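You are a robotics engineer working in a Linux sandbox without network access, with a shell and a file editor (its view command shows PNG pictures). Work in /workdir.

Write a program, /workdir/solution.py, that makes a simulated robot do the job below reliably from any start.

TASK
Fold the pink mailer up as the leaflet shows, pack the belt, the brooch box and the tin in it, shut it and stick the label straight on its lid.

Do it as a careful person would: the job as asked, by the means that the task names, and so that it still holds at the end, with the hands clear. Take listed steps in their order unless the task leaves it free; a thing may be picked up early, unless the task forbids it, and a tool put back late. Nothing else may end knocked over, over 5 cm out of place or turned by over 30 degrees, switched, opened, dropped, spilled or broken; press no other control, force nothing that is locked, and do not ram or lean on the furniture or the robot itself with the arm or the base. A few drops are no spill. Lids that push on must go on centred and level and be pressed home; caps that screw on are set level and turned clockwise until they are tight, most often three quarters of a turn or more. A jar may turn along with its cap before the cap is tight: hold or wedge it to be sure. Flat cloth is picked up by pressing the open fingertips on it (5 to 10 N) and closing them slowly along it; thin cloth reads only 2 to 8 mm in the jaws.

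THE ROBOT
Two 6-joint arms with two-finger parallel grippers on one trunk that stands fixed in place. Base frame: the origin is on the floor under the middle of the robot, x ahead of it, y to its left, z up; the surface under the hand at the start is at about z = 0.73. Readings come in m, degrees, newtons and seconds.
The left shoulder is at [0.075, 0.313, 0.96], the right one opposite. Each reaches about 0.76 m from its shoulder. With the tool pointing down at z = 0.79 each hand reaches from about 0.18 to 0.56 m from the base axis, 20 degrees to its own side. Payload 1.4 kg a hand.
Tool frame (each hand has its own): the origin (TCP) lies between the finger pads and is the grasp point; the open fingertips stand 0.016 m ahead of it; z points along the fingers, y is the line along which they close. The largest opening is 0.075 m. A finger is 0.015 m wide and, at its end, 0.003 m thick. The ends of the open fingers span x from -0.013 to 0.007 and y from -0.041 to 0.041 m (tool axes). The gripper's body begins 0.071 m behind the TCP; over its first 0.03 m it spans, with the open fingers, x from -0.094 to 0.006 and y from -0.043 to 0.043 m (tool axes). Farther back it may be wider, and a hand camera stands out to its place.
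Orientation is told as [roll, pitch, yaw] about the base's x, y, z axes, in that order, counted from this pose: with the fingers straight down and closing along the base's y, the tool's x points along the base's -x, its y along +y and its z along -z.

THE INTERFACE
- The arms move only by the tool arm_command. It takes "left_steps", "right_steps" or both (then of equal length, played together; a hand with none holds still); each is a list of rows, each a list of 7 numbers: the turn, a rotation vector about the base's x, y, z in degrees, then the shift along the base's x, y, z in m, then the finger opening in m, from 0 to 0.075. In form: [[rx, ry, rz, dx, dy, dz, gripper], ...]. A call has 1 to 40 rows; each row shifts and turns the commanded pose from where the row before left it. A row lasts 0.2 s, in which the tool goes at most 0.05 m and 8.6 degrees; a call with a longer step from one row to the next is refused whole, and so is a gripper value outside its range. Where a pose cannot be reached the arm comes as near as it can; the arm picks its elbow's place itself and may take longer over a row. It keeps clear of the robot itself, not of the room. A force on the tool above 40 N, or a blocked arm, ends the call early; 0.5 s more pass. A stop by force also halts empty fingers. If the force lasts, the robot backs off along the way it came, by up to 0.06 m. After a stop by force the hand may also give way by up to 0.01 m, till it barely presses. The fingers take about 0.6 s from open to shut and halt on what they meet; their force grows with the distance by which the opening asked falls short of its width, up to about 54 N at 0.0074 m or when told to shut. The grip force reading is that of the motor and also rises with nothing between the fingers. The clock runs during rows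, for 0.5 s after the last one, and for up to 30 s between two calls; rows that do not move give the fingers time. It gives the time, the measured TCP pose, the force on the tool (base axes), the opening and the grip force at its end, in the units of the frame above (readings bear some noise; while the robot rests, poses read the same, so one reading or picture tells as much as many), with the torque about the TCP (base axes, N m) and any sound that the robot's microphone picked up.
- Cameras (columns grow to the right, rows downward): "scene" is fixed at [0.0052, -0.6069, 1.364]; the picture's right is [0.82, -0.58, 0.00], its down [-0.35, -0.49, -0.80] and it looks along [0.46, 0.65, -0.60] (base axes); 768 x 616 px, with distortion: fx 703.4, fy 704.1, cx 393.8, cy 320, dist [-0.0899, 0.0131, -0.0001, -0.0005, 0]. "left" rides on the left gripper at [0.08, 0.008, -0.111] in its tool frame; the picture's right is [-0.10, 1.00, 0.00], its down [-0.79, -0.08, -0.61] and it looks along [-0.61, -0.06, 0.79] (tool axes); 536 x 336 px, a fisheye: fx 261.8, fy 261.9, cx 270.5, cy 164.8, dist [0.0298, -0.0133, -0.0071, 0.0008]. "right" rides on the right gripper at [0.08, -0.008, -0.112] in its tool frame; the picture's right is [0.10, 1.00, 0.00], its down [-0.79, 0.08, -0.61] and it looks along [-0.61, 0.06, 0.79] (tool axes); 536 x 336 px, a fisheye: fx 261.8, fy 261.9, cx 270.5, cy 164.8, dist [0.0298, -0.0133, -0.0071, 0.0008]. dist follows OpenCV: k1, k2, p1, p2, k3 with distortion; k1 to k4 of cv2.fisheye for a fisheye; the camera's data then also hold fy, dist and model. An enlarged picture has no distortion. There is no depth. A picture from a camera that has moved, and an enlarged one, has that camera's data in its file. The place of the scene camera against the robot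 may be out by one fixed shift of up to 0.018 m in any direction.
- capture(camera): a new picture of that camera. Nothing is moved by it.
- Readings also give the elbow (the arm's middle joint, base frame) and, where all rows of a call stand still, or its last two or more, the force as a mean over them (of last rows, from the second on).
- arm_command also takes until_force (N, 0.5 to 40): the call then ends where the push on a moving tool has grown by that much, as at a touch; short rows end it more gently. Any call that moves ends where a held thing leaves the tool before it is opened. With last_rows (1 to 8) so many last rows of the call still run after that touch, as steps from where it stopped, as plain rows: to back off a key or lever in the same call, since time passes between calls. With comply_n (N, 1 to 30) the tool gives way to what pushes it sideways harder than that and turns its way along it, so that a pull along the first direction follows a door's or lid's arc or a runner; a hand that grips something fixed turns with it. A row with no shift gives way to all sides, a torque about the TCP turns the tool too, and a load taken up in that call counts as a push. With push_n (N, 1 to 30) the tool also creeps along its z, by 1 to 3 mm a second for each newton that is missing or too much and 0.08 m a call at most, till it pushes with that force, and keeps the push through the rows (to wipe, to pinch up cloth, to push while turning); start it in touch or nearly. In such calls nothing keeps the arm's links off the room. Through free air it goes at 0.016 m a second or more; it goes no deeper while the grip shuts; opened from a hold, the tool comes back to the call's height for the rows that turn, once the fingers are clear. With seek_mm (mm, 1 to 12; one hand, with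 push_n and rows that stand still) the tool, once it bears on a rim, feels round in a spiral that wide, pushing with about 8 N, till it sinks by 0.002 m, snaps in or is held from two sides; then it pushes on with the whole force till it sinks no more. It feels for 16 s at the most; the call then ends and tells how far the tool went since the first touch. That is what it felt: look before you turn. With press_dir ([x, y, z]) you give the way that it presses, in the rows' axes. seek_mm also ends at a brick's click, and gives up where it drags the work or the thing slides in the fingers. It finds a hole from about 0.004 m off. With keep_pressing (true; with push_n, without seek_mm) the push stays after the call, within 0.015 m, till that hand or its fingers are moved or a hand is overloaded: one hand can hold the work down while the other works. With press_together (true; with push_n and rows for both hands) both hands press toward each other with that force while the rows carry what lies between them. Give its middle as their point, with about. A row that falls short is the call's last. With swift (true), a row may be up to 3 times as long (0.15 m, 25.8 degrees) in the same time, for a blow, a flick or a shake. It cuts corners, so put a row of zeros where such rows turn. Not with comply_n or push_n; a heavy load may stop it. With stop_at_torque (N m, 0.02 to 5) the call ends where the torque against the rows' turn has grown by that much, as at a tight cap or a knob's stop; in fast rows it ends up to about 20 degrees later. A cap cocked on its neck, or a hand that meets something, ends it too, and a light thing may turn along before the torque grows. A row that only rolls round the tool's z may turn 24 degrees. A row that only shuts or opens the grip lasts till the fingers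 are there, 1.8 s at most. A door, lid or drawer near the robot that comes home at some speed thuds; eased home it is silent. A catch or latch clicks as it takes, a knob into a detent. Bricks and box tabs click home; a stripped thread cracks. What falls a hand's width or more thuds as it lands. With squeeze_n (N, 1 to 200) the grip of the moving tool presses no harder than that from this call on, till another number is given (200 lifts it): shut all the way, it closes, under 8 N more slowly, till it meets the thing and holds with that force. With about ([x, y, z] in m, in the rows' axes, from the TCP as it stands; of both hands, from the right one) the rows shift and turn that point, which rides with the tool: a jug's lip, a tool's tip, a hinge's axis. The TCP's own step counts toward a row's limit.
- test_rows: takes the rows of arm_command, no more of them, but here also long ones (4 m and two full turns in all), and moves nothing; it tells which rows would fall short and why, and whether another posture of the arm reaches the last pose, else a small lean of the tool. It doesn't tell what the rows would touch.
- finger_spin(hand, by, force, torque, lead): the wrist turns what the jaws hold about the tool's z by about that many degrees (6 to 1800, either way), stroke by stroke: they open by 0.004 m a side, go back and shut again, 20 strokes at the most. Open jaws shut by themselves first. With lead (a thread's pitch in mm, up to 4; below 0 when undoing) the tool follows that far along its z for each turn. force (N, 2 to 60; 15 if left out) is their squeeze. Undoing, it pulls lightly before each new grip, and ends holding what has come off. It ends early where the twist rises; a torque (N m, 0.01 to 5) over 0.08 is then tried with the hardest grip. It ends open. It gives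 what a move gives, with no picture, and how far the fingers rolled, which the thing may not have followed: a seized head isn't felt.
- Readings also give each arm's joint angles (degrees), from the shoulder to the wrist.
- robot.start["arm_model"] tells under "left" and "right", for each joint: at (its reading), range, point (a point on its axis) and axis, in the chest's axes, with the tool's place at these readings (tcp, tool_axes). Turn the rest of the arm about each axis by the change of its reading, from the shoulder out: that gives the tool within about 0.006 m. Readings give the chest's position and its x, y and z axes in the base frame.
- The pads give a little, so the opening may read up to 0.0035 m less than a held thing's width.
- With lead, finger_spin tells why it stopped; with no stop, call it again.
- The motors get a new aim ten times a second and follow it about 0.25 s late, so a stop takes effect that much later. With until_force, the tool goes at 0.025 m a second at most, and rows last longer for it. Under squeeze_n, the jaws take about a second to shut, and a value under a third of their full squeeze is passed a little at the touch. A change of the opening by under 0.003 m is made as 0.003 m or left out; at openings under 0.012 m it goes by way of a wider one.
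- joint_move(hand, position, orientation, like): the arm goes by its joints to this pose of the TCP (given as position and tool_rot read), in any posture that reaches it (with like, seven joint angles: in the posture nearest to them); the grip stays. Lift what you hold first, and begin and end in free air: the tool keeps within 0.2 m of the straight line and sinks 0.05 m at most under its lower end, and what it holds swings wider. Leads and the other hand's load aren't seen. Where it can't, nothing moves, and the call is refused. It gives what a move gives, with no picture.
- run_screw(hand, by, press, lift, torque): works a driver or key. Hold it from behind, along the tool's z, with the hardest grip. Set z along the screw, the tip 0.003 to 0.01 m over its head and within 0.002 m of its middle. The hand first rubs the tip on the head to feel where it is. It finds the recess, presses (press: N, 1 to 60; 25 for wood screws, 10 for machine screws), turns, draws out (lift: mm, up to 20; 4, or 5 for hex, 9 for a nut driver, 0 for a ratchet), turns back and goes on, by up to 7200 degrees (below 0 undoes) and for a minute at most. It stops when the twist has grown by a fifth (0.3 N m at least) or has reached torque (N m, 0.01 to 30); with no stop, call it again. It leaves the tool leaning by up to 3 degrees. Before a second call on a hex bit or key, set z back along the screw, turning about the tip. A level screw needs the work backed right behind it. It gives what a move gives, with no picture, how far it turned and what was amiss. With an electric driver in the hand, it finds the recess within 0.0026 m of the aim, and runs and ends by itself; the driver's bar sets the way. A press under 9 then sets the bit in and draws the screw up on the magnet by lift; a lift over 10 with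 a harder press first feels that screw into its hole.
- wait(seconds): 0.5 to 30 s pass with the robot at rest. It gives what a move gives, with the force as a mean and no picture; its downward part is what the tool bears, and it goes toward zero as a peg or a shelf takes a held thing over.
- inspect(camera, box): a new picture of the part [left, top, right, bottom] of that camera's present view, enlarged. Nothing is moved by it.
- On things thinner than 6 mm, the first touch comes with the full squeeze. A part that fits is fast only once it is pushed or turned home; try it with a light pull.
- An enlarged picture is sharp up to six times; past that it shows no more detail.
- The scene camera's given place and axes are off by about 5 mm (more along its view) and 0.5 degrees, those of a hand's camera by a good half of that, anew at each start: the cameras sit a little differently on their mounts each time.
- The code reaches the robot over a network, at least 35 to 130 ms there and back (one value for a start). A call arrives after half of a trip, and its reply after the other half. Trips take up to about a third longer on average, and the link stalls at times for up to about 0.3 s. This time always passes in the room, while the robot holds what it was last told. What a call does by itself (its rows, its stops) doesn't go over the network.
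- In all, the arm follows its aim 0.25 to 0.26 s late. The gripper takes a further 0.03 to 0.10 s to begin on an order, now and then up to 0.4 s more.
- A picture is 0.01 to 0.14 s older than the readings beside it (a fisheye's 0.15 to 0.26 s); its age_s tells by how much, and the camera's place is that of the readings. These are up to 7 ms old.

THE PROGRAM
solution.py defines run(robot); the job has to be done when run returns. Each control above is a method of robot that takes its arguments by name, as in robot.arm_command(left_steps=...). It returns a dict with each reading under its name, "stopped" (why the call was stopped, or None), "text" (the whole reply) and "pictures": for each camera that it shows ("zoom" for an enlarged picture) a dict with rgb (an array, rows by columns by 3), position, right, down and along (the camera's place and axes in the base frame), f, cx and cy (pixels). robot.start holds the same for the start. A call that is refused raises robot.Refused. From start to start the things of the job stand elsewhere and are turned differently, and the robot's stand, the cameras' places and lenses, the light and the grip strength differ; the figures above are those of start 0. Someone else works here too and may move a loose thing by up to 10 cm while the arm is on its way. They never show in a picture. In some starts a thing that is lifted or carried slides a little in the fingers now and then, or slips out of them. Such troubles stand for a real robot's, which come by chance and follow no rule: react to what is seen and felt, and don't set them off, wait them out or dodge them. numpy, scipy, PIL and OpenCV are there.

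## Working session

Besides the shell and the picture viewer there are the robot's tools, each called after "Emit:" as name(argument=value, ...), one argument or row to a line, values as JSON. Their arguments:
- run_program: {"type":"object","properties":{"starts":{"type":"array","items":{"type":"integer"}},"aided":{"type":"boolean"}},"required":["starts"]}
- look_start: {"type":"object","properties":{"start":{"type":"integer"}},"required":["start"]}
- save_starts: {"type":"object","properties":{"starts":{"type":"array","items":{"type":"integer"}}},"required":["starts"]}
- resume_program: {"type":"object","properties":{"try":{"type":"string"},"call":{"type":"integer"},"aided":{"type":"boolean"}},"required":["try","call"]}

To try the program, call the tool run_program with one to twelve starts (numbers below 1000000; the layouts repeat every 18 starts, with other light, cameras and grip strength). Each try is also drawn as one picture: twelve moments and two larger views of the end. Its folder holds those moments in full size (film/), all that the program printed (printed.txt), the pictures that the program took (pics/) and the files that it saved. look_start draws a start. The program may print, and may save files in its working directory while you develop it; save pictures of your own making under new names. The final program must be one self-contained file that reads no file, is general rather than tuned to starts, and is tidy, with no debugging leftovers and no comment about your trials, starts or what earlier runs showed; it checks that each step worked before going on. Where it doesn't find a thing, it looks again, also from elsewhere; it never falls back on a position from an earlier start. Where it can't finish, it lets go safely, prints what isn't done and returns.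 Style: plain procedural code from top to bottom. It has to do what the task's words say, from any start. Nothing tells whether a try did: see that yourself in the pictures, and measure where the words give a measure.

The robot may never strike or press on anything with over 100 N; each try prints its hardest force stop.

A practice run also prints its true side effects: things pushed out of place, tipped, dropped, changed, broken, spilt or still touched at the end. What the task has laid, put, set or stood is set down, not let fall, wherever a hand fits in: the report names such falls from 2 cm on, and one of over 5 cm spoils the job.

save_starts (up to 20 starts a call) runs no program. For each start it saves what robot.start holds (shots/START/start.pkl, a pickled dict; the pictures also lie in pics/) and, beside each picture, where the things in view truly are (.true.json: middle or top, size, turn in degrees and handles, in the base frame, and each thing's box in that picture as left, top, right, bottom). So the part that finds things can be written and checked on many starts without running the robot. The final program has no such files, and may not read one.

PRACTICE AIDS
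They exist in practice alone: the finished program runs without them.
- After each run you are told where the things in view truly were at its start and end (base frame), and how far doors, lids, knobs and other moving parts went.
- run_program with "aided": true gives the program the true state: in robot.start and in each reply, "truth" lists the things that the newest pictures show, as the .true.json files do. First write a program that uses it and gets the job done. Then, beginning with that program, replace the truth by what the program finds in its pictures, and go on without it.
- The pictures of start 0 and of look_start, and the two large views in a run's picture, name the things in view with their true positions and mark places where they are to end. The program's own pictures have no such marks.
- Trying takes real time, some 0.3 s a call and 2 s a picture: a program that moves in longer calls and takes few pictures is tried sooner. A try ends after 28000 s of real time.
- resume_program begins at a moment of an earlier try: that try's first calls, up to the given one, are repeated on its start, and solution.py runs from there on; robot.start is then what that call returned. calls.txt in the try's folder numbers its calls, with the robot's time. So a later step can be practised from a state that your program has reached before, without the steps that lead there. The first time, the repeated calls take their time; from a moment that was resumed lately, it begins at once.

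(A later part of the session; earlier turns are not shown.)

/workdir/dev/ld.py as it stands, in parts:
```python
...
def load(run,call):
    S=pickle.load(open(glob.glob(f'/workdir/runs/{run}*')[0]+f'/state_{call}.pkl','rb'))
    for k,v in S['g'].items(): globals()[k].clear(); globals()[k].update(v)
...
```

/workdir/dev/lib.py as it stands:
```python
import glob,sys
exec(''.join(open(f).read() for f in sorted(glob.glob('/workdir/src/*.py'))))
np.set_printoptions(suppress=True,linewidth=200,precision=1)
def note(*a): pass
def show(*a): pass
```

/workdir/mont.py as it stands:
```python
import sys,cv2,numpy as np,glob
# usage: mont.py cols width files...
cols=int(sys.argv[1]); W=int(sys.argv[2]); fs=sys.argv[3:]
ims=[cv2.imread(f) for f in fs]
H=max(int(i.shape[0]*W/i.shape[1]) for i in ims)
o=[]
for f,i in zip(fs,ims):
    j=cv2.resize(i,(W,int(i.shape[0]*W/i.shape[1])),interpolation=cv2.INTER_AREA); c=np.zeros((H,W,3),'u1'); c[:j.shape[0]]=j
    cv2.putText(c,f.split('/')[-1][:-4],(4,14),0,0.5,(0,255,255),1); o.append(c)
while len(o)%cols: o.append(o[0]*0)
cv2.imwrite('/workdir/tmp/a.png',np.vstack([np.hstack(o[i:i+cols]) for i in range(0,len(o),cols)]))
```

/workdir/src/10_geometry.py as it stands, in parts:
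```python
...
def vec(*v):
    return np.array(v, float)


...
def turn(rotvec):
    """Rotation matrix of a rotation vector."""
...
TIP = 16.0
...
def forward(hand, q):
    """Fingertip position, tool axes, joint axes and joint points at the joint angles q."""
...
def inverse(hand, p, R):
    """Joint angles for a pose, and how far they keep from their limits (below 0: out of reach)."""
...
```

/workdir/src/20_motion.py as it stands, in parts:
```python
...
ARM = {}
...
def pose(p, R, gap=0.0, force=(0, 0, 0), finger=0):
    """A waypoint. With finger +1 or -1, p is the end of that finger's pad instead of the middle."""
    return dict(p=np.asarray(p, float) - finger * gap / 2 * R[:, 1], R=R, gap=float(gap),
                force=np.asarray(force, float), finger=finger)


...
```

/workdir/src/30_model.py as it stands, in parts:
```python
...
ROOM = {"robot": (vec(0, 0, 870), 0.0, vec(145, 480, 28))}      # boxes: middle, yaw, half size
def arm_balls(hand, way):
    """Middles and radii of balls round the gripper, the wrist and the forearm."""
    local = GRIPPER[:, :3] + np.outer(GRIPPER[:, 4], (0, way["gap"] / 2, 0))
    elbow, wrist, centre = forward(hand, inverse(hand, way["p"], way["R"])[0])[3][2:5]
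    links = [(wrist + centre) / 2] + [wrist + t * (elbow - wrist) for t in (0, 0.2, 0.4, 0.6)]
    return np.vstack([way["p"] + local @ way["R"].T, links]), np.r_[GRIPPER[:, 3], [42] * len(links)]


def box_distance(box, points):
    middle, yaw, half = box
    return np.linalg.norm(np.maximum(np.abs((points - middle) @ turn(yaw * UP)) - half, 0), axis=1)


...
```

```bash
cd /workdir && cat src/40_vision.py src/50_start.py; cat dev/devlib.py devwrap.py build.sh res.sh dev/dry.py dev/ld.py
```

```text
# ---------------------------------------------------------------- pictures

def camera_pose(view):
    """Where a hand's camera truly was, by the present calibration."""
    hand, q = view["camera"], view["q"]
    p, R = forward(hand, q + joint_error(hand, q, view["load"]))[:2]
    mount = ARM[hand]["mount"]
    return p + R @ (view["mounted"][0] + mount[:3]), R @ turn(mount[3:]) @ view["mounted"][1]


def take(camera):
    view = dict(STATE["robot"].capture(camera=camera)["pictures"][camera], camera=camera)
    u, _, v = np.linalg.svd(np.array([view["right"], view["down"], view["along"]]).T)
    view.update(eye=1000 * np.array(view["position"]), axes=u @ v)
    if camera in HANDS:
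        p, R = read_pose(camera)
        view.update(q=read_joints(camera), load=ARM[camera]["load"], gap=read_gap(camera),
                    mounted=(R.T @ (view["eye"] - p), R.T @ view["axes"]))
        view["eye"], view["axes"] = camera_pose(view)
    add_features(view)
    return view


def add_features(view):
    """'pink' is high on the card; 'hidden' marks the border and what is as dark as a gripper."""
    rgb = view["rgb"].astype(np.float32)
    pink = cv2.GaussianBlur((rgb[..., 0] + rgb[..., 2]) / 2 - 0.8 * rgb[..., 1], (0, 0), 0.8)
    light = cv2.GaussianBlur(rgb.mean(2), (0, 0), 1.5)
    hue = cv2.GaussianBlur((rgb[..., 0] + rgb[..., 2]) / 2 - rgb[..., 1], (0, 0), 2)
    dark = (light < 0.5 * np.median(light[hue >= np.percentile(hue, 96)])).astype(np.uint8)
    hidden = cv2.dilate(cv2.morphologyEx(dark, cv2.MORPH_OPEN, np.ones((7, 7))), np.ones((9, 9)))
    hidden[:2] = hidden[-2:] = hidden[:, :2] = hidden[:, -2:] = 1
    view.update(pink=pink, hidden=hidden.astype(np.float32))


def project(view, points, eye=None, camera_axes=None):
    """Pixels of points; far outside the picture for those that the lens cannot see."""
    q = (points - (view["eye"] if eye is None else eye)) @ (view["axes"] if camera_axes is None else camera_axes)
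    radius = np.hypot(q[..., 0], q[..., 1]) + 1e-9
    angle = np.arctan2(radius, q[..., 2])
    k = view.get("dist", np.zeros(5))
    if view.get("model") == "fisheye":
        seen, t = angle < 1.25, angle
        scale = t * (1 + k[0] * t ** 2 + k[1] * t ** 4 + k[2] * t ** 6 + k[3] * t ** 8) / radius
    else:
        seen, t = angle < 0.9, np.tan(angle)
        scale = t * (1 + k[0] * t ** 2 + k[1] * t ** 4 + k[4] * t ** 6) / radius
    scale = np.where(seen, scale, 5 / radius)
    return np.stack([view["f"] * scale * q[..., 0] + view["cx"],
                     view.get("fy", view["f"]) * scale * q[..., 1] + view["cy"]], -1)


def sample(image, pixels):
    flat = pixels.reshape(len(pixels), -1, 2).astype(np.float32)
    values = cv2.remap(image, flat[..., 0], flat[..., 1], cv2.INTER_LINEAR, borderMode=cv2.BORDER_REPLICATE)
    return values.reshape(pixels.shape[:-1] + image.shape[2:])


def plane_grid(xs, ys, z):
    x, y = np.meshgrid(xs, ys, indexing="ij")
    return np.stack([x, y, np.full_like(x, z, dtype=float)], -1)


# ---------------------------------------------------------------- finding the flat blank

def search_blank(view):
    """(score, place, yaw) of the flat blank, to a few centimetres."""
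    cell = 5.0
    grid = plane_grid(np.arange(0, 900, cell), np.arange(-650, 550, cell), MAILER["place"][2])
    pixels = project(view, grid)
    rgb = sample(view["rgb"], pixels).astype(np.float32)
    seen = (sample(view["hidden"], pixels) < 0.5).astype(np.float32)
    pink = ((rgb[..., 0] + rgb[..., 2]) / 2 - rgb[..., 1]) / (rgb.mean(2) + 20)
    pink = np.clip(pink - np.percentile(pink[seen > 0], 35), 0, 0.07) * seen
    best = (0.0, MAILER["place"], MAILER["yaw"])
    for yaw in np.arange(-150.0, -29, 4):
        inside = np.zeros((131, 131), np.float32)
        for panel in PANELS.values():
            corners = panel["outline"] @ turn(yaw * UP)[:2, :2].T / cell + 65
            cv2.fillPoly(inside, [np.round(corners[:, ::-1]).astype(np.int32)], 1)
        around = cv2.dilate(inside, np.ones((13, 13))) - inside
        sums = [cv2.filter2D(image, -1, mask, borderType=cv2.BORDER_CONSTANT)
                for mask in (inside, around) for image in (pink, seen)]
        score = (sums[0] / (sums[1] + 50) - sums[2] / (sums[3] + 50)) * np.sqrt(np.abs(sums[1] * sums[3]))
        at = np.unravel_index(score.argmax(), score.shape)
        if score[at] > best[0]:
            best = (float(score[at]), grid[at], yaw)
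    return best


def cut_edges(mailer, eye):
    """Points on the cut edges that the eye sees, steps along and out from them, and which have no card behind."""
    frames = panel_frames(mailer)
    points, along, out, slots = [], [], [], []
    for name, (R, t) in frames.items():
        cuts = PANELS[name]["cuts"]
        face = np.sign((eye - t) @ R[:, 2]) * CARD / 2 * R[:, 2]
        points.append(cuts[:, :2] @ R[:, :2].T + t + face)
        along.append(cuts[:, 2:] @ R[:, :2].T)
        out.append((cuts[:, :1:-1] * (1, -1)) @ R[:, :2].T)
        slots += [name == "base"] * len(cuts)
    points, along, out = np.vstack(points), np.vstack(along), np.vstack(out)
    seen = first_hit(frames, eye, points - 0.3 * out) > 0.99
    free = np.isinf(first_hit(frames, eye, points + 4 * out)) | slots
    return points[seen], along[seen], out[seen], free[seen]


def edge_pixels(view, points, along, out, eye=None, camera_axes=None):
    """Pixels of edge points and the edges' outward normals in the picture."""
    pixels, ahead, beside = (project(view, points + step, eye, camera_axes) for step in (0, along, out))
    normals = unit((ahead - pixels)[:, ::-1] * (1, -1) + 1e-9)
    return pixels, normals * np.where(((beside - pixels) * normals).sum(1) < 0, -1, 1)[:, None]


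def nearest_drop(view, pixels, normals, reach):
    """Along each normal, how far off the picture's pink falls most steeply, and by how much."""
    steps = np.arange(-reach - 1, reach + 1.1, 0.5)
    line = pixels[:, None] + steps[:, None] * normals[:, None]
    profile = np.mean([sample(view["pink"], line + k * normals[:, None, ::-1] * (1, -1)) for k in (-1, 0, 1)], 0)
    steps = steps[2:-2]
    drop = (profile[:, :-4] - profile[:, 4:]) * (1 - sample(view["hidden"], line[:, 2:-2]))
    best = np.clip((drop * np.exp(-0.5 * (steps / reach) ** 2)).argmax(1), 1, len(steps) - 2)
    before, peak, after = (drop[np.arange(len(best)), best + k] for k in (-1, 0, 1))
    shift = 0.25 * np.clip((before - after) / np.minimum(before - 2 * peak + after, -1e-6), -2, 2)
    return steps[best] + shift, peak * (sample(view["hidden"], pixels) < 0.1)


def locate_camera(view, doubt):
    """Fit the camera's pose to the flat blank's edges. Gives (eye, axes, covariance), or None."""
    eye, camera_axes = view["eye"], view["axes"]
    points, along, out, free = cut_edges(MAILER, eye)
    soft = cv2.GaussianBlur(view["pink"], (0, 0), 3)

    def contrast(swing):
        pixels, normals = edge_pixels(view, points[free], along[free], out[free], eye, camera_axes @ turn(swing))
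        a, b = pixels - 4 * normals, pixels + 4 * normals
        return ((sample(soft, a) - sample(soft, b)) * (1 - sample(view["hidden"], a)) * (1 - sample(view["hidden"], b))).sum()

    swings = np.arange(-doubt, doubt + 0.1, 1.5)
    camera_axes = camera_axes @ turn(max(((a, b, c) for a in swings for b in swings for c in swings[::2]), key=contrast))
    prior = np.diag(4 / vec(12, 12, 12, 3, 3, 3) ** 2)
    for reach in (12, 8, 5, 3, 3):
        pixels, normals = edge_pixels(view, points, along, out, eye, camera_axes)
        shift, drop = nearest_drop(view, pixels, normals, reach)
        if (drop > 0).sum() < 80:
            return None
        use = (drop > max(1.5, 0.25 * np.percentile(drop[drop > 0], 85))) & (free | (reach <= 3))
        found = (pixels + shift[:, None] * normals)[use]

        def misses(x):
            return ((project(view, points[use], eye + x[:3], turn(x[3:]) @ camera_axes) - found) * normals[use]).sum(1)

        for _ in range(4):
            miss = misses(np.zeros(6))
            slope = np.array([(misses(0.01 * e) - miss) / 0.01 for e in np.eye(6)]).T
            weighted = slope / (1 + (miss / max(0.5, reach / 5)) ** 2)[:, None]
            information = weighted.T @ slope + prior
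            x = -np.linalg.solve(information, weighted.T @ miss + prior @ np.r_[eye - view["eye"], 0, 0, 0])
            eye, camera_axes = eye + x[:3], turn(x[3:]) @ camera_axes
    if (np.abs(miss) < 1).sum() < max(90, 0.72 * len(miss)):
        return None
    return eye, camera_axes, 2 * np.linalg.inv(information)


def fingertip_corner(view, side):
    """The corner of a fingertip that the hand's own camera sees against what lies ahead, in tool axes."""
    return vec(4.3, side * (view["gap"] / 2 + 2.0), 0)


def find_fingertip(view, side):
    """Pixel of an open fingertip, if it stands out against a light ground."""
    u, v = np.round(project(view, fingertip_corner(view, side), *view["mounted"])).astype(int)
    patch = view["rgb"][v - 20:v + 20, u - 24:u + 24].astype(np.float32).mean(2)
    patch = cv2.resize(patch, None, fx=4, fy=4, interpolation=cv2.INTER_CUBIC)
    finger, ground = np.percentile(patch[-24:], 8), np.median(patch[:60])
    if ground < 1.8 * finger or np.percentile(patch[:24], 2) < 0.7 * ground:
        return None
    dark = cv2.morphologyEx((patch < (finger + ground) / 2).astype(np.uint8), cv2.MORPH_OPEN, np.ones((9, 9)))
    parts = cv2.connectedComponents(dark)[1]
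    rows, columns = np.nonzero(parts == np.bincount(parts[-1], dark[-1]).argmax())
    top = columns[rows < rows.min() + 12]
    off = vec((top.mean() - 1.5) / 4 - 24, (rows.min() - 2) / 4 - 20)
    return vec(u, v) + off if np.ptp(top) <= 40 and np.linalg.norm(off) < 14 else None


def adjust_arms(views, touches=()):
    """Find the joints' offsets and sag, the cameras' mounts and the blank's place that explain all views and touches."""
    place, yaw = vec(*MAILER["place"][:2], TABLE), MAILER["yaw"]
    tips = {}
    for view in views:
        for side, pixel in view["tips"].items():
            tips.setdefault((view["camera"], side), (view, []))[1].append(pixel)

    def misses(x):
        for hand, values in zip(HANDS, USUAL_ERRORS + ERROR_SPREAD * x[4:].reshape(2, 3, 6)):
            ARM[hand].update(zip(("offset", "sag", "mount"), values))
        MAILER.update(place=place + x[:3] * (40, 40, 0.7), yaw=yaw + 8 * x[3])
        frame, out = turn(MAILER["yaw"] * UP), [x]
        for view in views:
            eye, camera_axes = camera_pose(view)
            seen_eye, seen_axes, whiten = view["seen"]
            miss = whiten @ np.r_[eye - on_mailer(*seen_eye), rotvec(camera_axes @ (frame @ seen_axes).T)]
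            out.append(miss / (1 + miss @ miss / 25) ** 0.25)
        for (hand, side), (view, pixels) in tips.items():
            mount, (eye, camera_axes) = ARM[hand]["mount"], view["mounted"]
            pixel = project(view, fingertip_corner(view, side), eye + mount[:3], turn(mount[3:]) @ camera_axes)
            out.append((pixel - np.median(pixels, 0)) / 0.6)
        for hand, q, load in touches:
            p, R = forward(hand, q + joint_error(hand, q, load))[:2]
            miss = (p[2] - overhang(R) - MAILER["place"][2] - CARD) / 0.5
            out.append([miss / (1 + miss ** 2 / 9) ** 0.4])
        return np.concatenate(out)

    misses(least_squares(misses, np.zeros(4 + 2 * USUAL_ERRORS.size), xtol=1e-4, ftol=1e-4).x)
    for hand in HANDS:
        q = ARM[hand]["q"]
        ARM[hand]["aim"] = pose(*forward(hand, q + joint_error(hand, q))[:2], ARM[hand]["aim"]["gap"])


def study(view, doubt):
    """Add to a hand's view where its camera stood on the blank and where its fingertips showed."""
    located = locate_camera(view, doubt)
    if located is None:
        return False
    eye, camera_axes, covariance = located
    play = jacobian(view["camera"], view["q"], eye) * vec(0.08, 0.08, 0.1, 0.15, 0.15, 0.15)
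    whiten = np.linalg.cholesky(np.linalg.inv(covariance + play @ play.T + np.diag([0.1] * 3 + [0.002] * 3))).T
    view["seen"] = (in_mailer(eye), turn(-MAILER["yaw"] * UP) @ camera_axes, whiten)
    tips = {side: find_fingertip(view, side) for side in (1, -1) if view["gap"] > 70}
    view["tips"] = {side: pixel for side, pixel in tips.items() if pixel is not None}
    return True


# ---------------------------------------------------------------- first look and calibration

def leaning(hand, point, tilt, roll=0.0, swing=0.0):
    """Tool axes that point down and, by the tilt, away from the shoulder."""
    out = turn(swing * UP) @ unit((point - SHOULDER[hand]) * (1, 1, 0))
    z = sin(tilt) * out - cos(tilt) * UP
    return turn(roll * z) @ axes(z, -out)


def find_blank():
    """Look from above, from several places if need be, until the blank's outline fits a picture."""
    for x, y in ((290, 110), (360, 170), (250, 40), (330, 260)):
        for hand in HANDS[::-1]:
            point = vec(x, -y * SIDE[hand], 930)
            travel(hand, pose(point, leaning(hand, point, 8, 0, -15 * SIDE[hand]), 75), rest=2)
            view = take(hand)
            _, MAILER["place"], MAILER["yaw"] = search_blank(view)
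            if study(view, 4.5):
                adjust_arms([view])
                return view
            travel(hand, home(hand))
    raise Failed("the flat mailer was not found")


def calibration_poses(hand, view):
    """Varied poses from which the hand's camera sees much of the blank."""
    chance = np.random.default_rng(1)
    edges = cut_edges(MAILER, view["eye"])[0]
    ways = []
    for roll in np.tile([-75, -40, 0, 40, 75], 150):
        point = on_mailer(*chance.uniform((-150, -120, 115), (150, 80, 150)))
        way = pose(point, leaning(hand, point, chance.uniform(0, 40), roll, chance.uniform(-50, 50)), 75)
        pixels = project(view, edges, point + way["R"] @ view["mounted"][0], way["R"] @ view["mounted"][1])
        shown = ((np.abs(pixels - (view["cx"], 105)) < (230, 95)).all(1)).mean()
        if (shown > 0.55 and sum(r == roll for r, _ in ways) < 2 and inverse(hand, point, way["R"])[1] > 12
                and clearance(hand, way, panel_frames(MAILER)) > 45):
            ways.append((roll, way))
    return [way for _, way in sorted(ways, key=lambda item: inverse(hand, item[1]["p"], item[1]["R"])[0][5])]


def touch_blank(hand):
    """Joint readings with the fingertips resting on the card, which tell their height."""
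    touches = []
    for x, y in ((110, 0), (20, 120), (20, -85)):
        point = on_mailer(SIDE[hand] * x, y, CARD)
        tilts = [t for t in range(0, 50, 8) if inverse(hand, point + 30 * UP, leaning(hand, point, t))[1] > 12]
        ways = [pose(point, leaning(hand, point, tilt, roll)) for tilt in tilts for roll in (0, 50, -50)]
        ways = [way for way in ways if room_clearance(arm_balls(hand, way)) > 25]
        if ways:
            press_on(hand, shifted(ways[0], overhang(ways[0]["R"]) * UP), 4)
            touches.append((hand, read_joints(hand), ARM[hand]["load"]))
            let_go(hand)
    travel(hand, home(hand))
    return touches


def calibrate():
    """The blank, whose outline is known, serves to measure where the hands truly are."""
    for hand in HANDS:
        aim = ARM[hand]["aim"]
        move({hand: pose(aim["p"] + UP * max(0, 940 - aim["p"][2]), aim["R"], aim["gap"])})
        jump(hand, home(hand))
    views = [find_blank()]
    for hand in (views[0]["camera"], other(views[0]["camera"])):
        good = 0
        for way in calibration_poses(hand, views[0]):
            travel(hand, way, rest=2)
            view = take(hand)
            if study(view, 3 if good > 2 else 7.5):
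                views.append(view)
                good += 1
                if good == 3:
                    adjust_arms(views)
        travel(hand, home(hand))
        note("calibration views", hand, good)  #dev
        if good < 4:
            raise Failed(f"the {hand} hand's camera does not make out the mailer")
    adjust_arms(views)
    touches = []
    for hand in HANDS:
        jump(hand, home(hand))
        touches += touch_blank(hand)
    adjust_arms(views, touches)
    note("calibrated", MAILER["place"], MAILER["yaw"], [(ARM[h]["offset"], ARM[h]["mount"]) for h in HANDS])  #dev
    note("touch misses", [round(forward(h, q + joint_error(h, q, l))[0][2] - 733 - overhang(forward(h, q)[1]), 1) for h, q, l in touches])  #dev
    return views

import json, time, pickle
np.set_printoptions(suppress=True,linewidth=200,precision=1)
LOG=open('log.txt','w')
def note(*a):
    print(globals()['WRAP'].n if 'WRAP' in globals() else '',*[round(float(x),1) if isinstance(x,(float,np.floating)) else x for x in a],file=LOG); LOG.flush()
TRUTH={}
def truth(r=None):
    r=r or STATE['reply']; return {t['name'].replace('pink mailer ',''):t for t in r.get('truth',[])}
def tstr():
    T=truth(); s=''
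    if 'pink mailer' in T:
        m=T['pink mailer']; s+=f"M{np.round(1000*vec(*m['centre'])).astype(int)} {m['yaw']:.0f} t{m['tilt']} "
    for k,t in T.items():
        if 'now' in t: TRUTH[k]=t['now']
    return s+' '.join(f"{''.join(w[0] for w in k.split())}={t['now']:.0f}" for k,t in sorted(T.items()) if 'now' in t and abs(t['now'])>0.5)
def show(h,tag='',finger=0):
    r=STATE['reply']; p,R=true_pose(h); w=ARM[h]['aim']
    note(tag,h[0],'aim',in_mailer(w['p']+finger*w['gap']/2*w['R'][:,1]),'is',in_mailer(p+finger*read_gap(h)/2*R[:,1]),tstr())
def snap(*cams):
    for c in cams:
        r=STATE['robot'].capture(camera=c)
        if 'truth' in r: STATE['reply']={**STATE['reply'],'truth':r['truth']}
def closeup(half=260):
    c=dict(STATE['robot'].start['pictures']['scene']); c.update(eye=1000*c['position'],axes=np.array([c['right'],c['down'],c['along']]).T)
    P=on_mailer(0,20,50); u,v=project(c,P); a=half*c['f']/np.linalg.norm(P-c['eye'])
    r=STATE['robot'].inspect(camera='scene',box=[int(max(0,u-a*1.25)),int(max(0,v-a)),int(min(767,u+a*1.25)),int(min(615,v+a))])
    if 'truth' in r: STATE['reply']={**STATE['reply'],'truth':r['truth']}
def use_truth():
    tstr(); MAILER['folds'].update(TRUTH)
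def tipzoom(h,finger,half=36):
    r=STATE['robot']; g=read_gap(h)
    c=r.start['pictures'][h]; p0=1000*vec(*r.start[h+'_position']); R0=Rotation.from_euler("xyz", r.start[h + "_tool_rot"], degrees=True).as_matrix() @ TOOL_DOWN
    p0=p0+TIP*R0[:,2]; u,v=project(c,p0+R0@vec(0,finger*g/2,0),1000*c['position'],np.array([c['right'],c['down'],c['along']]).T)
    a=r.inspect(camera=h,box=[int(u-half*1.3),int(v-half),int(u+half*1.3),int(v+half)])
    if 'truth' in a: STATE['reply']={**STATE['reply'],'truth':a['truth']}
def pause(s):
    STATE['reply']=STATE['robot'].wait(seconds=s)

T0={}
def tpose():
    T=truth(); m=T['pink mailer']; c=1000*vec(*m['centre']); return c,m['yaw']
def sync(cam='scene'):
    """dev: follow the true mailer"""
    if cam=='scene': closeup()
    else: snap(cam)
    c,y=tpose(); T=truth()
    if 'label feeder' in T: ROOM['feeder']=(1000*vec(*T['label feeder']['centre']),T['label feeder']['yaw'],vec(62,62,40))
    if not T0:
        m=truth(STATE['robot'].start)['pink mailer']; T0.update(d=MAILER['place']-1000*vec(*m['centre']),y=MAILER['yaw']-m['yaw'])
    p=c+T0['d']; MAILER.update(place=vec(p[0],p[1],MAILER['place'][2]),yaw=y+T0['y']); use_truth(); note('sync',tstr())

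def run(robot):
    import traceback
    out=open('replies.pkl','wb')
    class W:
        Refused=getattr(robot,'Refused',Exception); n=0
        start=dict(robot.start)
        def __getattr__(s,k):
            def f(**kw):
                W.n+=1
                r=getattr(robot,k)(**kw)
                pickle.dump((W.n,k,kw,r),out); out.flush()
                return r
            return f
    globals()['WRAP']=W; w=W(); first=0
    if RESUME:
        S=pickle.load(open(f'{RESUME[0]}/state_{RESUME[1]}.pkl','rb')); W.n=RESUME[1]; W.start=S['start']
        for k,v in S['g'].items(): globals()[k].clear(); globals()[k].update(v)
        STATE['robot']=w; first=S['i']
    else: start_arms(w)
    pickle.dump((W.n,'start',{},W.start),out)
    for i,step in enumerate(STEPS+[None]):
        if i<first: continue
        g={k:dict(globals()[k]) for k in('ARM','MAILER','ROOM','STATE','T0','TRUTH','THINGS') if k in globals()}; g['STATE'].pop('robot')
        pickle.dump(dict(i=i,g=g,start=W.start),open(f'state_{W.n}.pkl','wb'))
        note('=====',i,getattr(step,'__name__',''))
        if step is None or i>=STOP: break
        try: step()
        except Exception as e:
            note('EXC',''.join(traceback.format_exc().splitlines(True)[-8:])); print('FAILED',repr(e)); return
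#!/bin/bash
# build.sh [run call]   (STOP=n: stop before step n)
cd /workdir
if [ -n "$1" ]; then R="('$(ls -d /workdir/runs/$1*|head -1)',$2)"; else R=None; fi
(cat src/*.py dev/devlib.py ${EXP-exp.py}; echo; echo "RESUME=$R; STOP=${STOP-99}"; cat devwrap.py) > solution.py
#!/bin/bash
# res.sh cols width : show log + montage of last run
d=$(ls -d /workdir/runs/* | tail -1); cat $d/log.txt
f=$(ls $d/pics/*.png | grep -v 000_ | tail -${3:-99}); [ -n "$f" ] && python3 /workdir/mont.py ${1:-3} ${2:-400} $f
true
# dry run of exp.py's STEPS: python3 dev/dry.py RUN CALL  (from a saved state)  or  x y yaw [first step]
import sys
exec(open('/workdir/dev/lib.py').read())
import pickle
def note(*a):
    if a and a[0]=='tight': print(*a)
def closeup(*a): pass
sync=tipzoom=use_truth=snap=pause=closeup
tstr=lambda:''
T0={}; TRUTH={}
exec(open('/workdir/exp.py').read())
class Rb:
    start=pickle.load(open('/workdir/shots/16/start.pkl','rb'))
def send(rows,**o):
    w={h:ARM[h]['aim'] for h in HANDS}
    c={h:pose(*ARM[h]['command'],ARM[h]['aim']['gap']) for h in HANDS}
    v=(min(inverse(h,c[h]['p'],c[h]['R'])[1] for h in HANDS),hand_clearance(*[arm_balls(h,w[h]) for h in HANDS]),hand_clearance(*[arm_balls(h,c[h]) for h in HANDS]),min(room_clearance(arm_balls(h,x[h])) for h in HANDS for x in(w,c)))
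    if min(v)<6: print(list(rows),[in_mailer(w[h]['p']) for h in rows],'ik,hands,cmd hands,room',vec(*v))
    return True
def settle(h): pass
def true_pose(h): return (ARM[h]['aim']['p'],ARM[h]['aim']['R']) if 'aim' in ARM[h] else read_pose(h)
def read_gap(h): return ARM[h]['aim']['gap'] if 'aim' in ARM[h] else 75
def relook(*a): pass
if len(sys.argv)==3:
    S=pickle.load(open(glob.glob(f'/workdir/runs/{sys.argv[1]}*')[0]+f'/state_{sys.argv[2]}.pkl','rb')); first=S['i']
    for k,v in S['g'].items(): globals()[k].clear(); globals()[k].update(v)
else:
    start_arms(Rb()); first=int(sys.argv[4]) if len(sys.argv)>4 else 1
    MAILER.update(place=vec(float(sys.argv[1]),float(sys.argv[2]),730),yaw=float(sys.argv[3]))
    for h in HANDS: rows_to(h,home(h))
for s in STEPS[first:]: print('--',s.__name__); s()
print('ok')
# load(run,call): src + exp + saved state, for offline scripts
exec(open('/workdir/dev/lib.py').read())
import pickle
def note(*a): pass
T0={}; TRUTH={}
exec(open('/workdir/exp.py').read())
def load(run,call):
    S=pickle.load(open(glob.glob(f'/workdir/runs/{run}*')[0]+f'/state_{call}.pkl','rb'))
    for k,v in S['g'].items(): globals()[k].clear(); globals()[k].update(v)
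def why(hand,path,beside=(),shapes=()):
    out=[]
    for way in path:
        o=as_commanded(hand,way); balls,told=arm_balls(hand,way),arm_balls(hand,o); body=tuple(v[BEHIND_FINGERS] for v in balls)
        out.append([inverse(hand,way['p'],way['R'])[1],inverse(hand,o['p'],o['R'])[1],room_clearance(balls),(box_distance(ROOM["robot"], told[0]) - told[1]).min(),
          min([hand_clearance(balls,arm_balls(other(hand),w)) for w in beside]+[999]),*[card_clearance(body,f) for f in shapes]])
    return np.min(out,0).round()
```

```bash
cd /workdir && ls runs | tail -5; ls runs/033*; tail -30 runs/033*/log.txt; cat runs/033*/printed.txt | tail; ls runs/032* runs/032*/film
```

```text
029_start13
030_start13
031_start13
032_start13
033_start13
calls.txt
film
film.png
log.txt
pics
printed.txt
replies.pkl
solution.py
state_186.pkl
186 ===== 2 s_back
187 SHORT right hand would fall short: row 25 (row 25: the arm would meet the robot's body; short by 0.022 m and 4.0 degrees; no clear posture reaches the last pose from here; it does with the tool turned by [-3.0, 15.0, 0.0] degrees about the base axes)
187 EXC   File "solution.py", line 538, in travel
    if not move({hand: ways}, speed=45, spin=8.3, rest=rest):
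           ~~~~^^^^^^^^^^^^^^^^^^^^^^^^^^^^^^^^^^^^^^^^^^^^^
  File "solution.py", line 275, in move
    return send(rows, **options)
  File "solution.py", line 249, in send
    raise Failed("the arms cannot make a move: " + verdict)
<run_path>.Failed: the arms cannot make a move: right hand would fall short: row 25 (row 25: the arm would meet the robot's body; short by 0.022 m and 4.0 degrees; no clear posture reaches the last pose from here; it does with the tool turned by [-3.0, 15.0, 0.0] degrees about the base axes)

FAILED Failed("the arms cannot make a move: right hand would fall short: row 25 (row 25: the arm would meet the robot's body; short by 0.022 m and 4.0 degrees; no clear posture reaches the last pose from here; it does with the tool turned by [-3.0, 15.0, 0.0] degrees about the base axes)")
runs/032_start13:
calls.txt
film
film.png
log.txt
pics
printed.txt
replies.pkl
solution.py
state_186.pkl
state_238.pkl

runs/032_start13/film:
00_0s.png
01_22s.png
02_41s.png
03_64s.png
04_85s.png
05_102s.png
06_121s.png
07_145s.png
08_171s.png
09_216s.png
10_252s.png
11_295s.png
```

View /workdir/runs/032_start13/film.png

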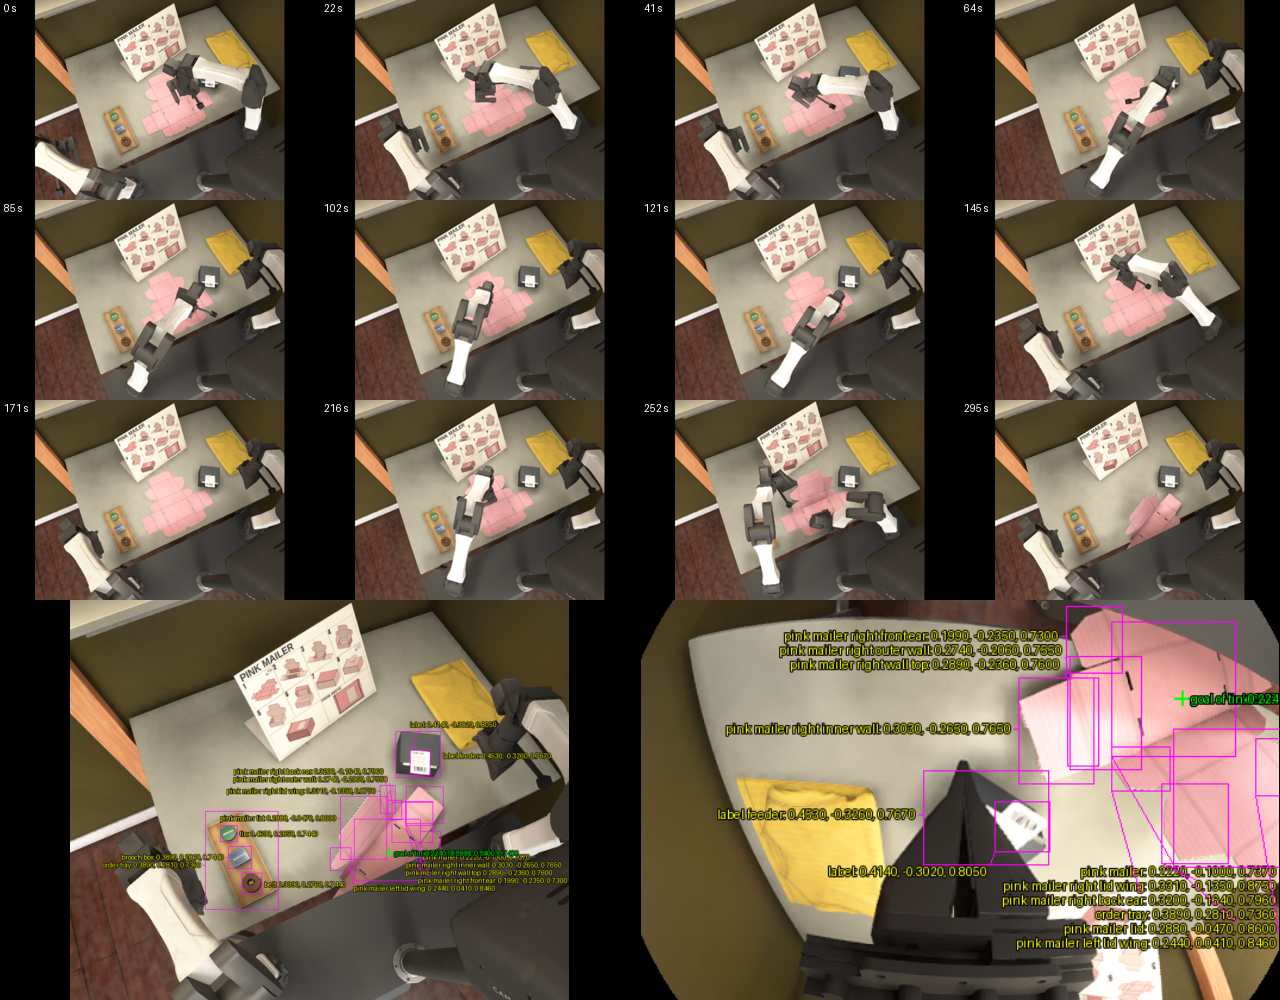

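```bash
cd /workdir && cat runs/032*/log.txt; ls pics start0/pics tmp | head -80
```

```text
186 ===== 2 s_back
186 tight right 14.5
194 press r aim [ 30. -10.   5.] is [26.8 -6.5  5.9] M[346 -66 731] -89 t0 bw=9
204 settle left 3 [-0.2 -0.6  0.6]
206 under l aim [-56. 238.   6.] is [-57.  242.6  10.2] M[346 -66 731] -89 t0 bw=10 l=-1
210 sweep [3.6, -0.3, -1.5] l aim [-50.  226.9  62.9] is [-53.4 224.7  57.3] M[347 -66 731] -89 t0 bw=23 l=3
213 sweep [1.8, 1.2, -1.7] l aim [-45.  146.  159.3] is [-50.9 145.8 147.3] M[349 -68 731] -91 t0 bw=59 l=9
216 sweep [2.9, 0.5, 0.4] l aim [-45.  54. 184.] is [-47.7  54.6 179.6] M[350 -69 731] -92 t0 bw=90 l=8 tf=1
219 sweep [1.1, 0.4, 0.1] l aim [-45.  -16.4 170. ] is [-44.4 -17.7 169.2] M[350 -69 731] -92 t0 bw=112 l=7 tf=1
226 sweep [2.4, -0.3, 1.0] l aim [-45.  -60.2 114.2] is [-46.6 -63.6 110.9] M[229 -90 737] -62 t14 bw=67 l=2 tf=1
229 sweep [3.7, -0.1, 3.4] l aim [-45.  -58.5  30.2] is [-42.2 -55.6  36.3] M[228 -93 736] -62 t10 bw=63 l=2 tf=1
233 return l aim [-45.  -51.2 137.1] is [-45.  -50.8 138.8] M[ 222 -100  737] -64 t19 bw=59 l=1 tf=1
238 sync M[ 222 -100  737] -64 t19 l=1 rfe=1
238 ===== 3 
pics:

start0/pics:
000_left.json
000_left.png
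000_right.json
000_right.png
000_scene.json
000_scene.png

tmp:
a.png
b.png
cal.pkl
cal_016_start13.pkl
cal_016_start16.pkl
f.py
log.txt
m0.png
m1.png
m2.png
rec.pkl
rect.png
rect.py
rect_clean.png
t.py
```

```bash
cd /workdir && ls runs/002*/pics runs/003*/pics | head -40; cat runs/033*/calls.txt | tail -3; python3 - <<'E'
import json
t=json.load(open('/workdir/shots/13/'+[f for f in __import__('os').listdir('/workdir/shots/13') if f.endswith('.json')][0])) if False else None
import glob
for f in glob.glob('/workdir/shots/13/**/*scene*.true.json',recursive=True):
    for t in json.load(open(f)) if isinstance(json.load(open(f)),list) else json.load(open(f)).get('things',[]):
        print({k:v for k,v in t.items() if k!='box'})
E
```

```text
runs/002_start16/pics:
000_left.json
000_left.png
000_right.json
000_right.png
000_scene.json
000_scene.png
001_zoom.json
001_zoom.png
002_zoom.json
002_zoom.png
003_zoom.json
003_zoom.png
004_zoom.json
004_zoom.png
005_zoom.json
005_zoom.png
006_zoom.json
006_zoom.png
007_zoom.json
007_zoom.png
008_zoom.json
008_zoom.png
009_scene.json
009_scene.png

runs/003_start16/pics:
000_left.json
000_left.png
000_right.json
000_right.png
000_scene.json
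000_scene.png
185 215.6 s arm_command
186 215.7 s inspect
187 216.9 s test_rows
{'name': 'pink mailer', 'centre': [0.347, -0.066, 0.731], 'size': [0.176, 0.108, 0.003], 'yaw': -88.0, 'tilt': 0, 'foot_top_z': [0.73, 0.733]}
{'name': 'belt', 'centre': [0.309, 0.276, 0.744], 'size': [0.052, 0.052, 0.016], 'yaw': -87.0, 'tilt': 0, 'foot_top_z': [0.736, 0.752]}
{'name': 'pink mailer inside', 'top': [0.351, -0.066, 0.733], 'size': [0.132, 0.081], 'yaw': -88.0}
{'name': 'brooch box', 'centre': [0.389, 0.281, 0.744], 'size': [0.05, 0.044, 0.016], 'yaw': -83.0, 'tilt': 0, 'foot_top_z': [0.736, 0.752]}
{'name': 'tin', 'centre': [0.469, 0.285, 0.744], 'size': [0.046, 0.046, 0.016], 'yaw': -87.0, 'tilt': 0, 'foot_top_z': [0.736, 0.752]}
{'name': 'label', 'centre': [0.414, -0.302, 0.805], 'size': [0.056, 0.076, 0.0], 'yaw': -121.0, 'tilt': 0, 'foot_top_z': [0.805, 0.806]}
{'name': 'pink mailer front wall', 'centre': [0.263, -0.068, 0.731], 'moves': 'turns', 'axis': [-0.03, 1.0, 0.0], 'pivot': [0.293, -0.067, 0.731], 'now': 0.0, 'shut_open': [90.0, 0.0]}
{'name': 'pink mailer back wall', 'centre': [0.432, -0.064, 0.731], 'moves': 'turns', 'axis': [0.03, -1.0, 0.0], 'pivot': [0.401, -0.064, 0.731], 'now': -0.0, 'shut_open': [90.0, 0.0]}
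{'name': 'pink mailer right outer wall', 'centre': [0.35, -0.185, 0.731], 'moves': 'turns', 'axis': [-1.0, -0.03, 0.0], 'pivot': [0.349, -0.154, 0.731], 'now': -0.0, 'shut_open': [90.0, 0.0]}
{'name': 'pink mailer right front ear', 'centre': [0.267, -0.177, 0.731], 'handles': [[0.271, -0.195, 0.731]], 'moves': 'turns', 'axis': [-1.0, -0.03, 0.0], 'pivot': [0.264, -0.153, 0.731], 'now': -0.0, 'shut_open': [90.0, 0.0]}
{'name': 'pink mailer left outer wall', 'centre': [0.344, 0.053, 0.731], 'moves': 'turns', 'axis': [1.0, 0.03, 0.0], 'pivot': [0.345, 0.022, 0.731], 'now': -0.0, 'shut_open': [90.0, 0.0]}
{'name': 'pink mailer left front ear', 'centre': [0.261, 0.041, 0.731], 'handles': [[0.264, 0.059, 0.731]], 'moves': 'turns', 'axis': [1.0, 0.03, 0.0], 'pivot': [0.26, 0.017, 0.731], 'now': -0.0, 'shut_open': [90.0, 0.0]}
{'name': 'pink mailer right wall top', 'centre': [0.351, -0.219, 0.731], 'moves': 'turns', 'axis': [-1.0, -0.03, 0.0], 'pivot': [0.351, -0.215, 0.731], 'now': 0.0, 'shut_open': [90.0, 0.0]}
{'name': 'pink mailer right back ear', 'centre': [0.433, -0.172, 0.731], 'handles': [[0.43, -0.191, 0.731]], 'moves': 'turns', 'axis': [-1.0, -0.03, 0.0], 'pivot': [0.435, -0.148, 0.731], 'now': 0.0, 'shut_open': [90.0, 0.0]}
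{'name': 'pink mailer left back ear', 'centre': [0.427, 0.045, 0.731], 'handles': [[0.423, 0.063, 0.731]], 'moves': 'turns', 'axis': [1.0, 0.03, 0.0], 'pivot': [0.43, 0.021, 0.731], 'now': 0.0, 'shut_open': [90.0, 0.0]}
{'name': 'pink mailer left wall top', 'centre': [0.343, 0.087, 0.731], 'moves': 'turns', 'axis': [1.0, 0.03, 0.0], 'pivot': [0.343, 0.083, 0.731], 'now': 0.0, 'shut_open': [90.0, 0.0]}
```

```bash
cd /workdir && python3 mont.py 2 760 runs/002*/pics/001_zoom.png runs/002*/pics/002_zoom.png runs/002*/pics/003_zoom.png runs/002*/pics/004_zoom.png
```

```text
(no output)
```

View /workdir/tmp/a.png

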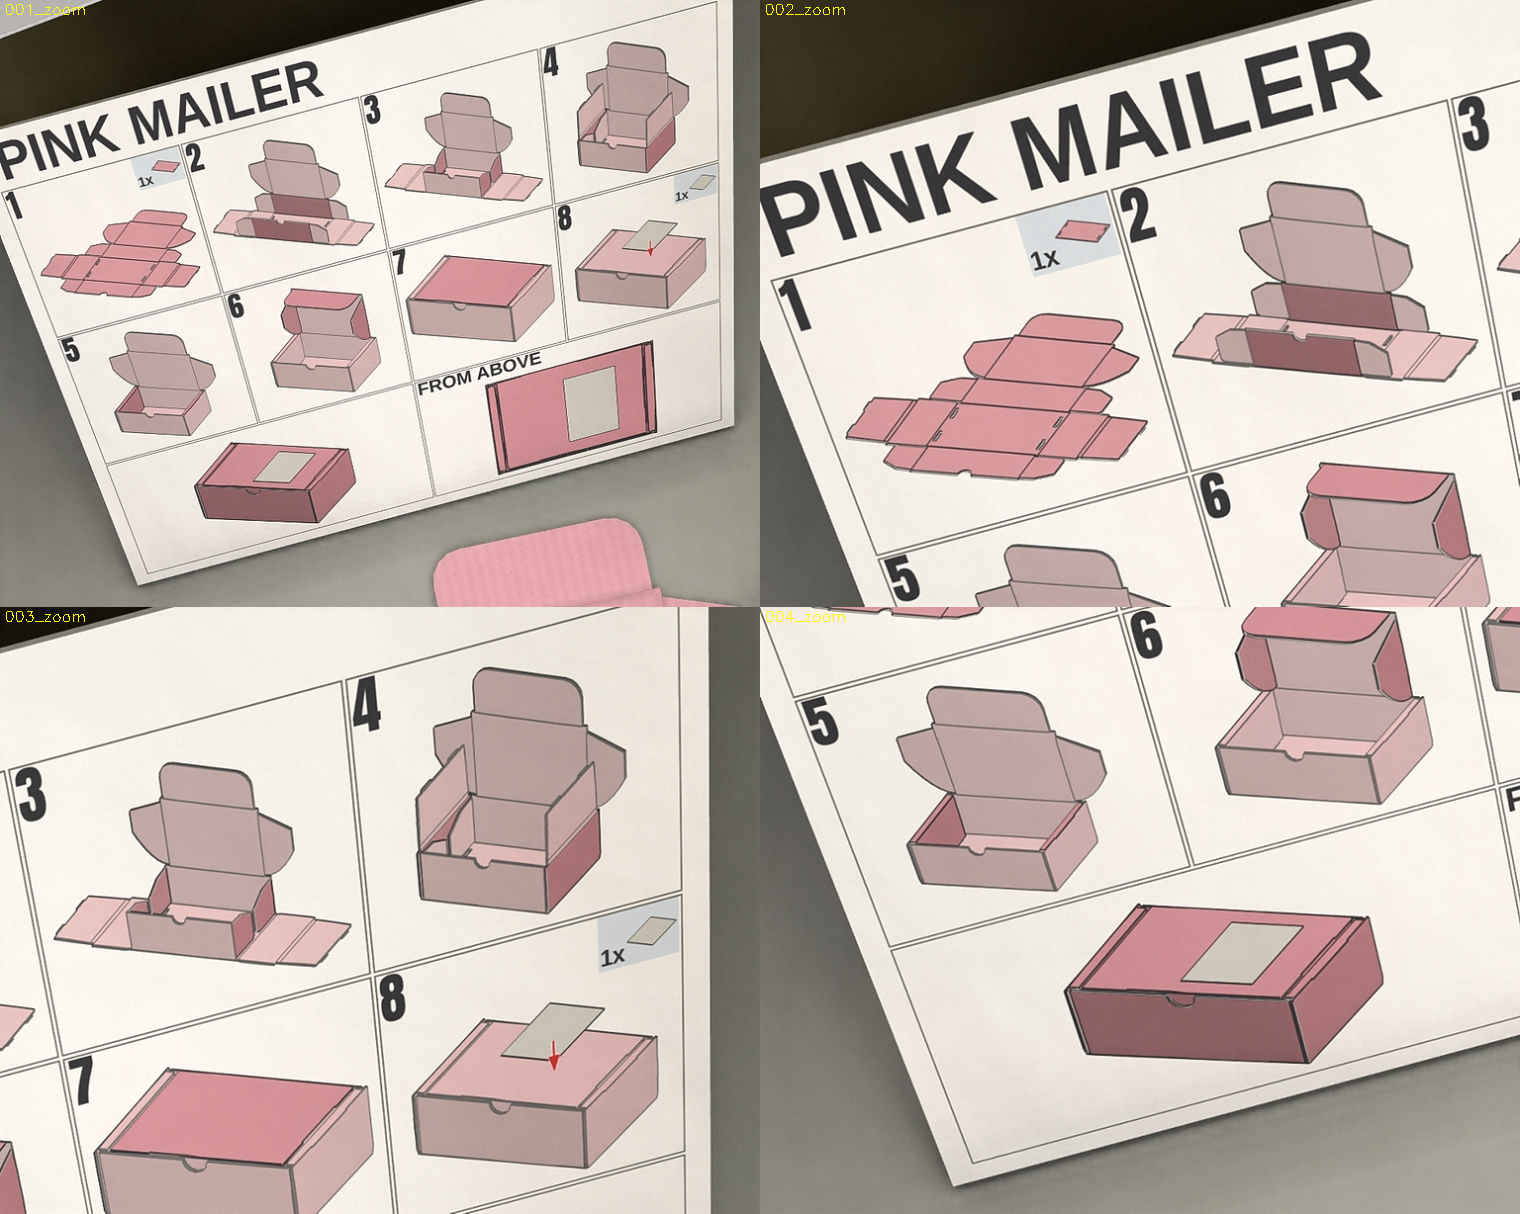

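```bash
cd /workdir && cat > tmp/t.py <<'E'
exec(open('/workdir/dev/ld.py').read())
load('031',186)
f=open(glob.glob('/workdir/runs/033*')[0]+'/replies.pkl','rb'); pickle.load(f); n,k,kw,r=pickle.load(f)
p,R=ARM['right']['command']; p=p-TIP*R[:,2]
for i,row in enumerate(kw['right_steps']):
    R=turn(row[:3])@R; p=p+1000*vec(*row[3:6])
    if i>=20:
        w=pose(p+TIP*R[:,2],R,row[6]*1000); b=arm_balls('right',w); d=box_distance(ROOM['robot'],b[0])-b[1]; j=d.argmin()
        q=inverse('right',w['p'],R)[0]
        print(i+1,w['p'],q,round(d[j]),j,len(d),b[0][j],b[1][j], 'pts',forward('right',q)[3][2:5].ravel(),'cam',b[0][-6])
E
python3 tmp/t.py; python3 mont.py 2 640 start0/pics/000_scene.png shots/2/pics/*scene.png shots/7/pics/*scene.png shots/4/pics/*scene.png
```

```text
21 [ 349.6 -207.7  782. ] [ 33.2  10.2 152.6 -15.9 122.5  25.9] 33 74 80 [ 196.9 -183.9  819.7] 24.0 pts [ 115.9 -263.3 1219.8  224.4 -192.3 1003.4  258.1 -170.2  941.3] cam [ 196.9 -183.9  819.7]
22 [ 347.2 -179.1  777.5] [ 36.7  11.9 152.1 -18.4 120.2  25.7] 31 74 80 [ 193.2 -169.9  816. ] 24.0 pts [ 119.7 -255.5 1218.3  219.9 -180.6  999.2  253.4 -155.7  938.1] cam [ 193.2 -169.9  816. ]
23 [ 342.2 -150.5  773.3] [ 40.2  13.6 151.6 -20.9 117.9  25.5] 28 74 80 [ 188.1 -156.2  812.4] 24.0 pts [ 122.6 -247.  1216.6  214.5 -169.2  994.9  247.5 -141.4  934.8] cam [ 188.1 -156.2  812.4]
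24 [ 334.5 -122.2  769.3] [ 43.7  15.3 151.2 -23.4 115.5  25.4] 26 74 80 [ 181.8 -142.8  808.7] 24.0 pts [ 124.6 -238.1 1214.7  208.3 -158.1  990.5  240.4 -127.3  931.4] cam [ 181.8 -142.8  808.7]
25 [324.1 -94.3 765.6] [ 47.3  16.9 150.7 -25.9 113.2  25.2] 23 74 80 [ 174.2 -129.7  805. ] 24.0 pts [ 125.8 -228.9 1212.6  201.2 -147.3  986.   232.2 -113.7  927.9] cam [ 174.2 -129.7  805. ]
```

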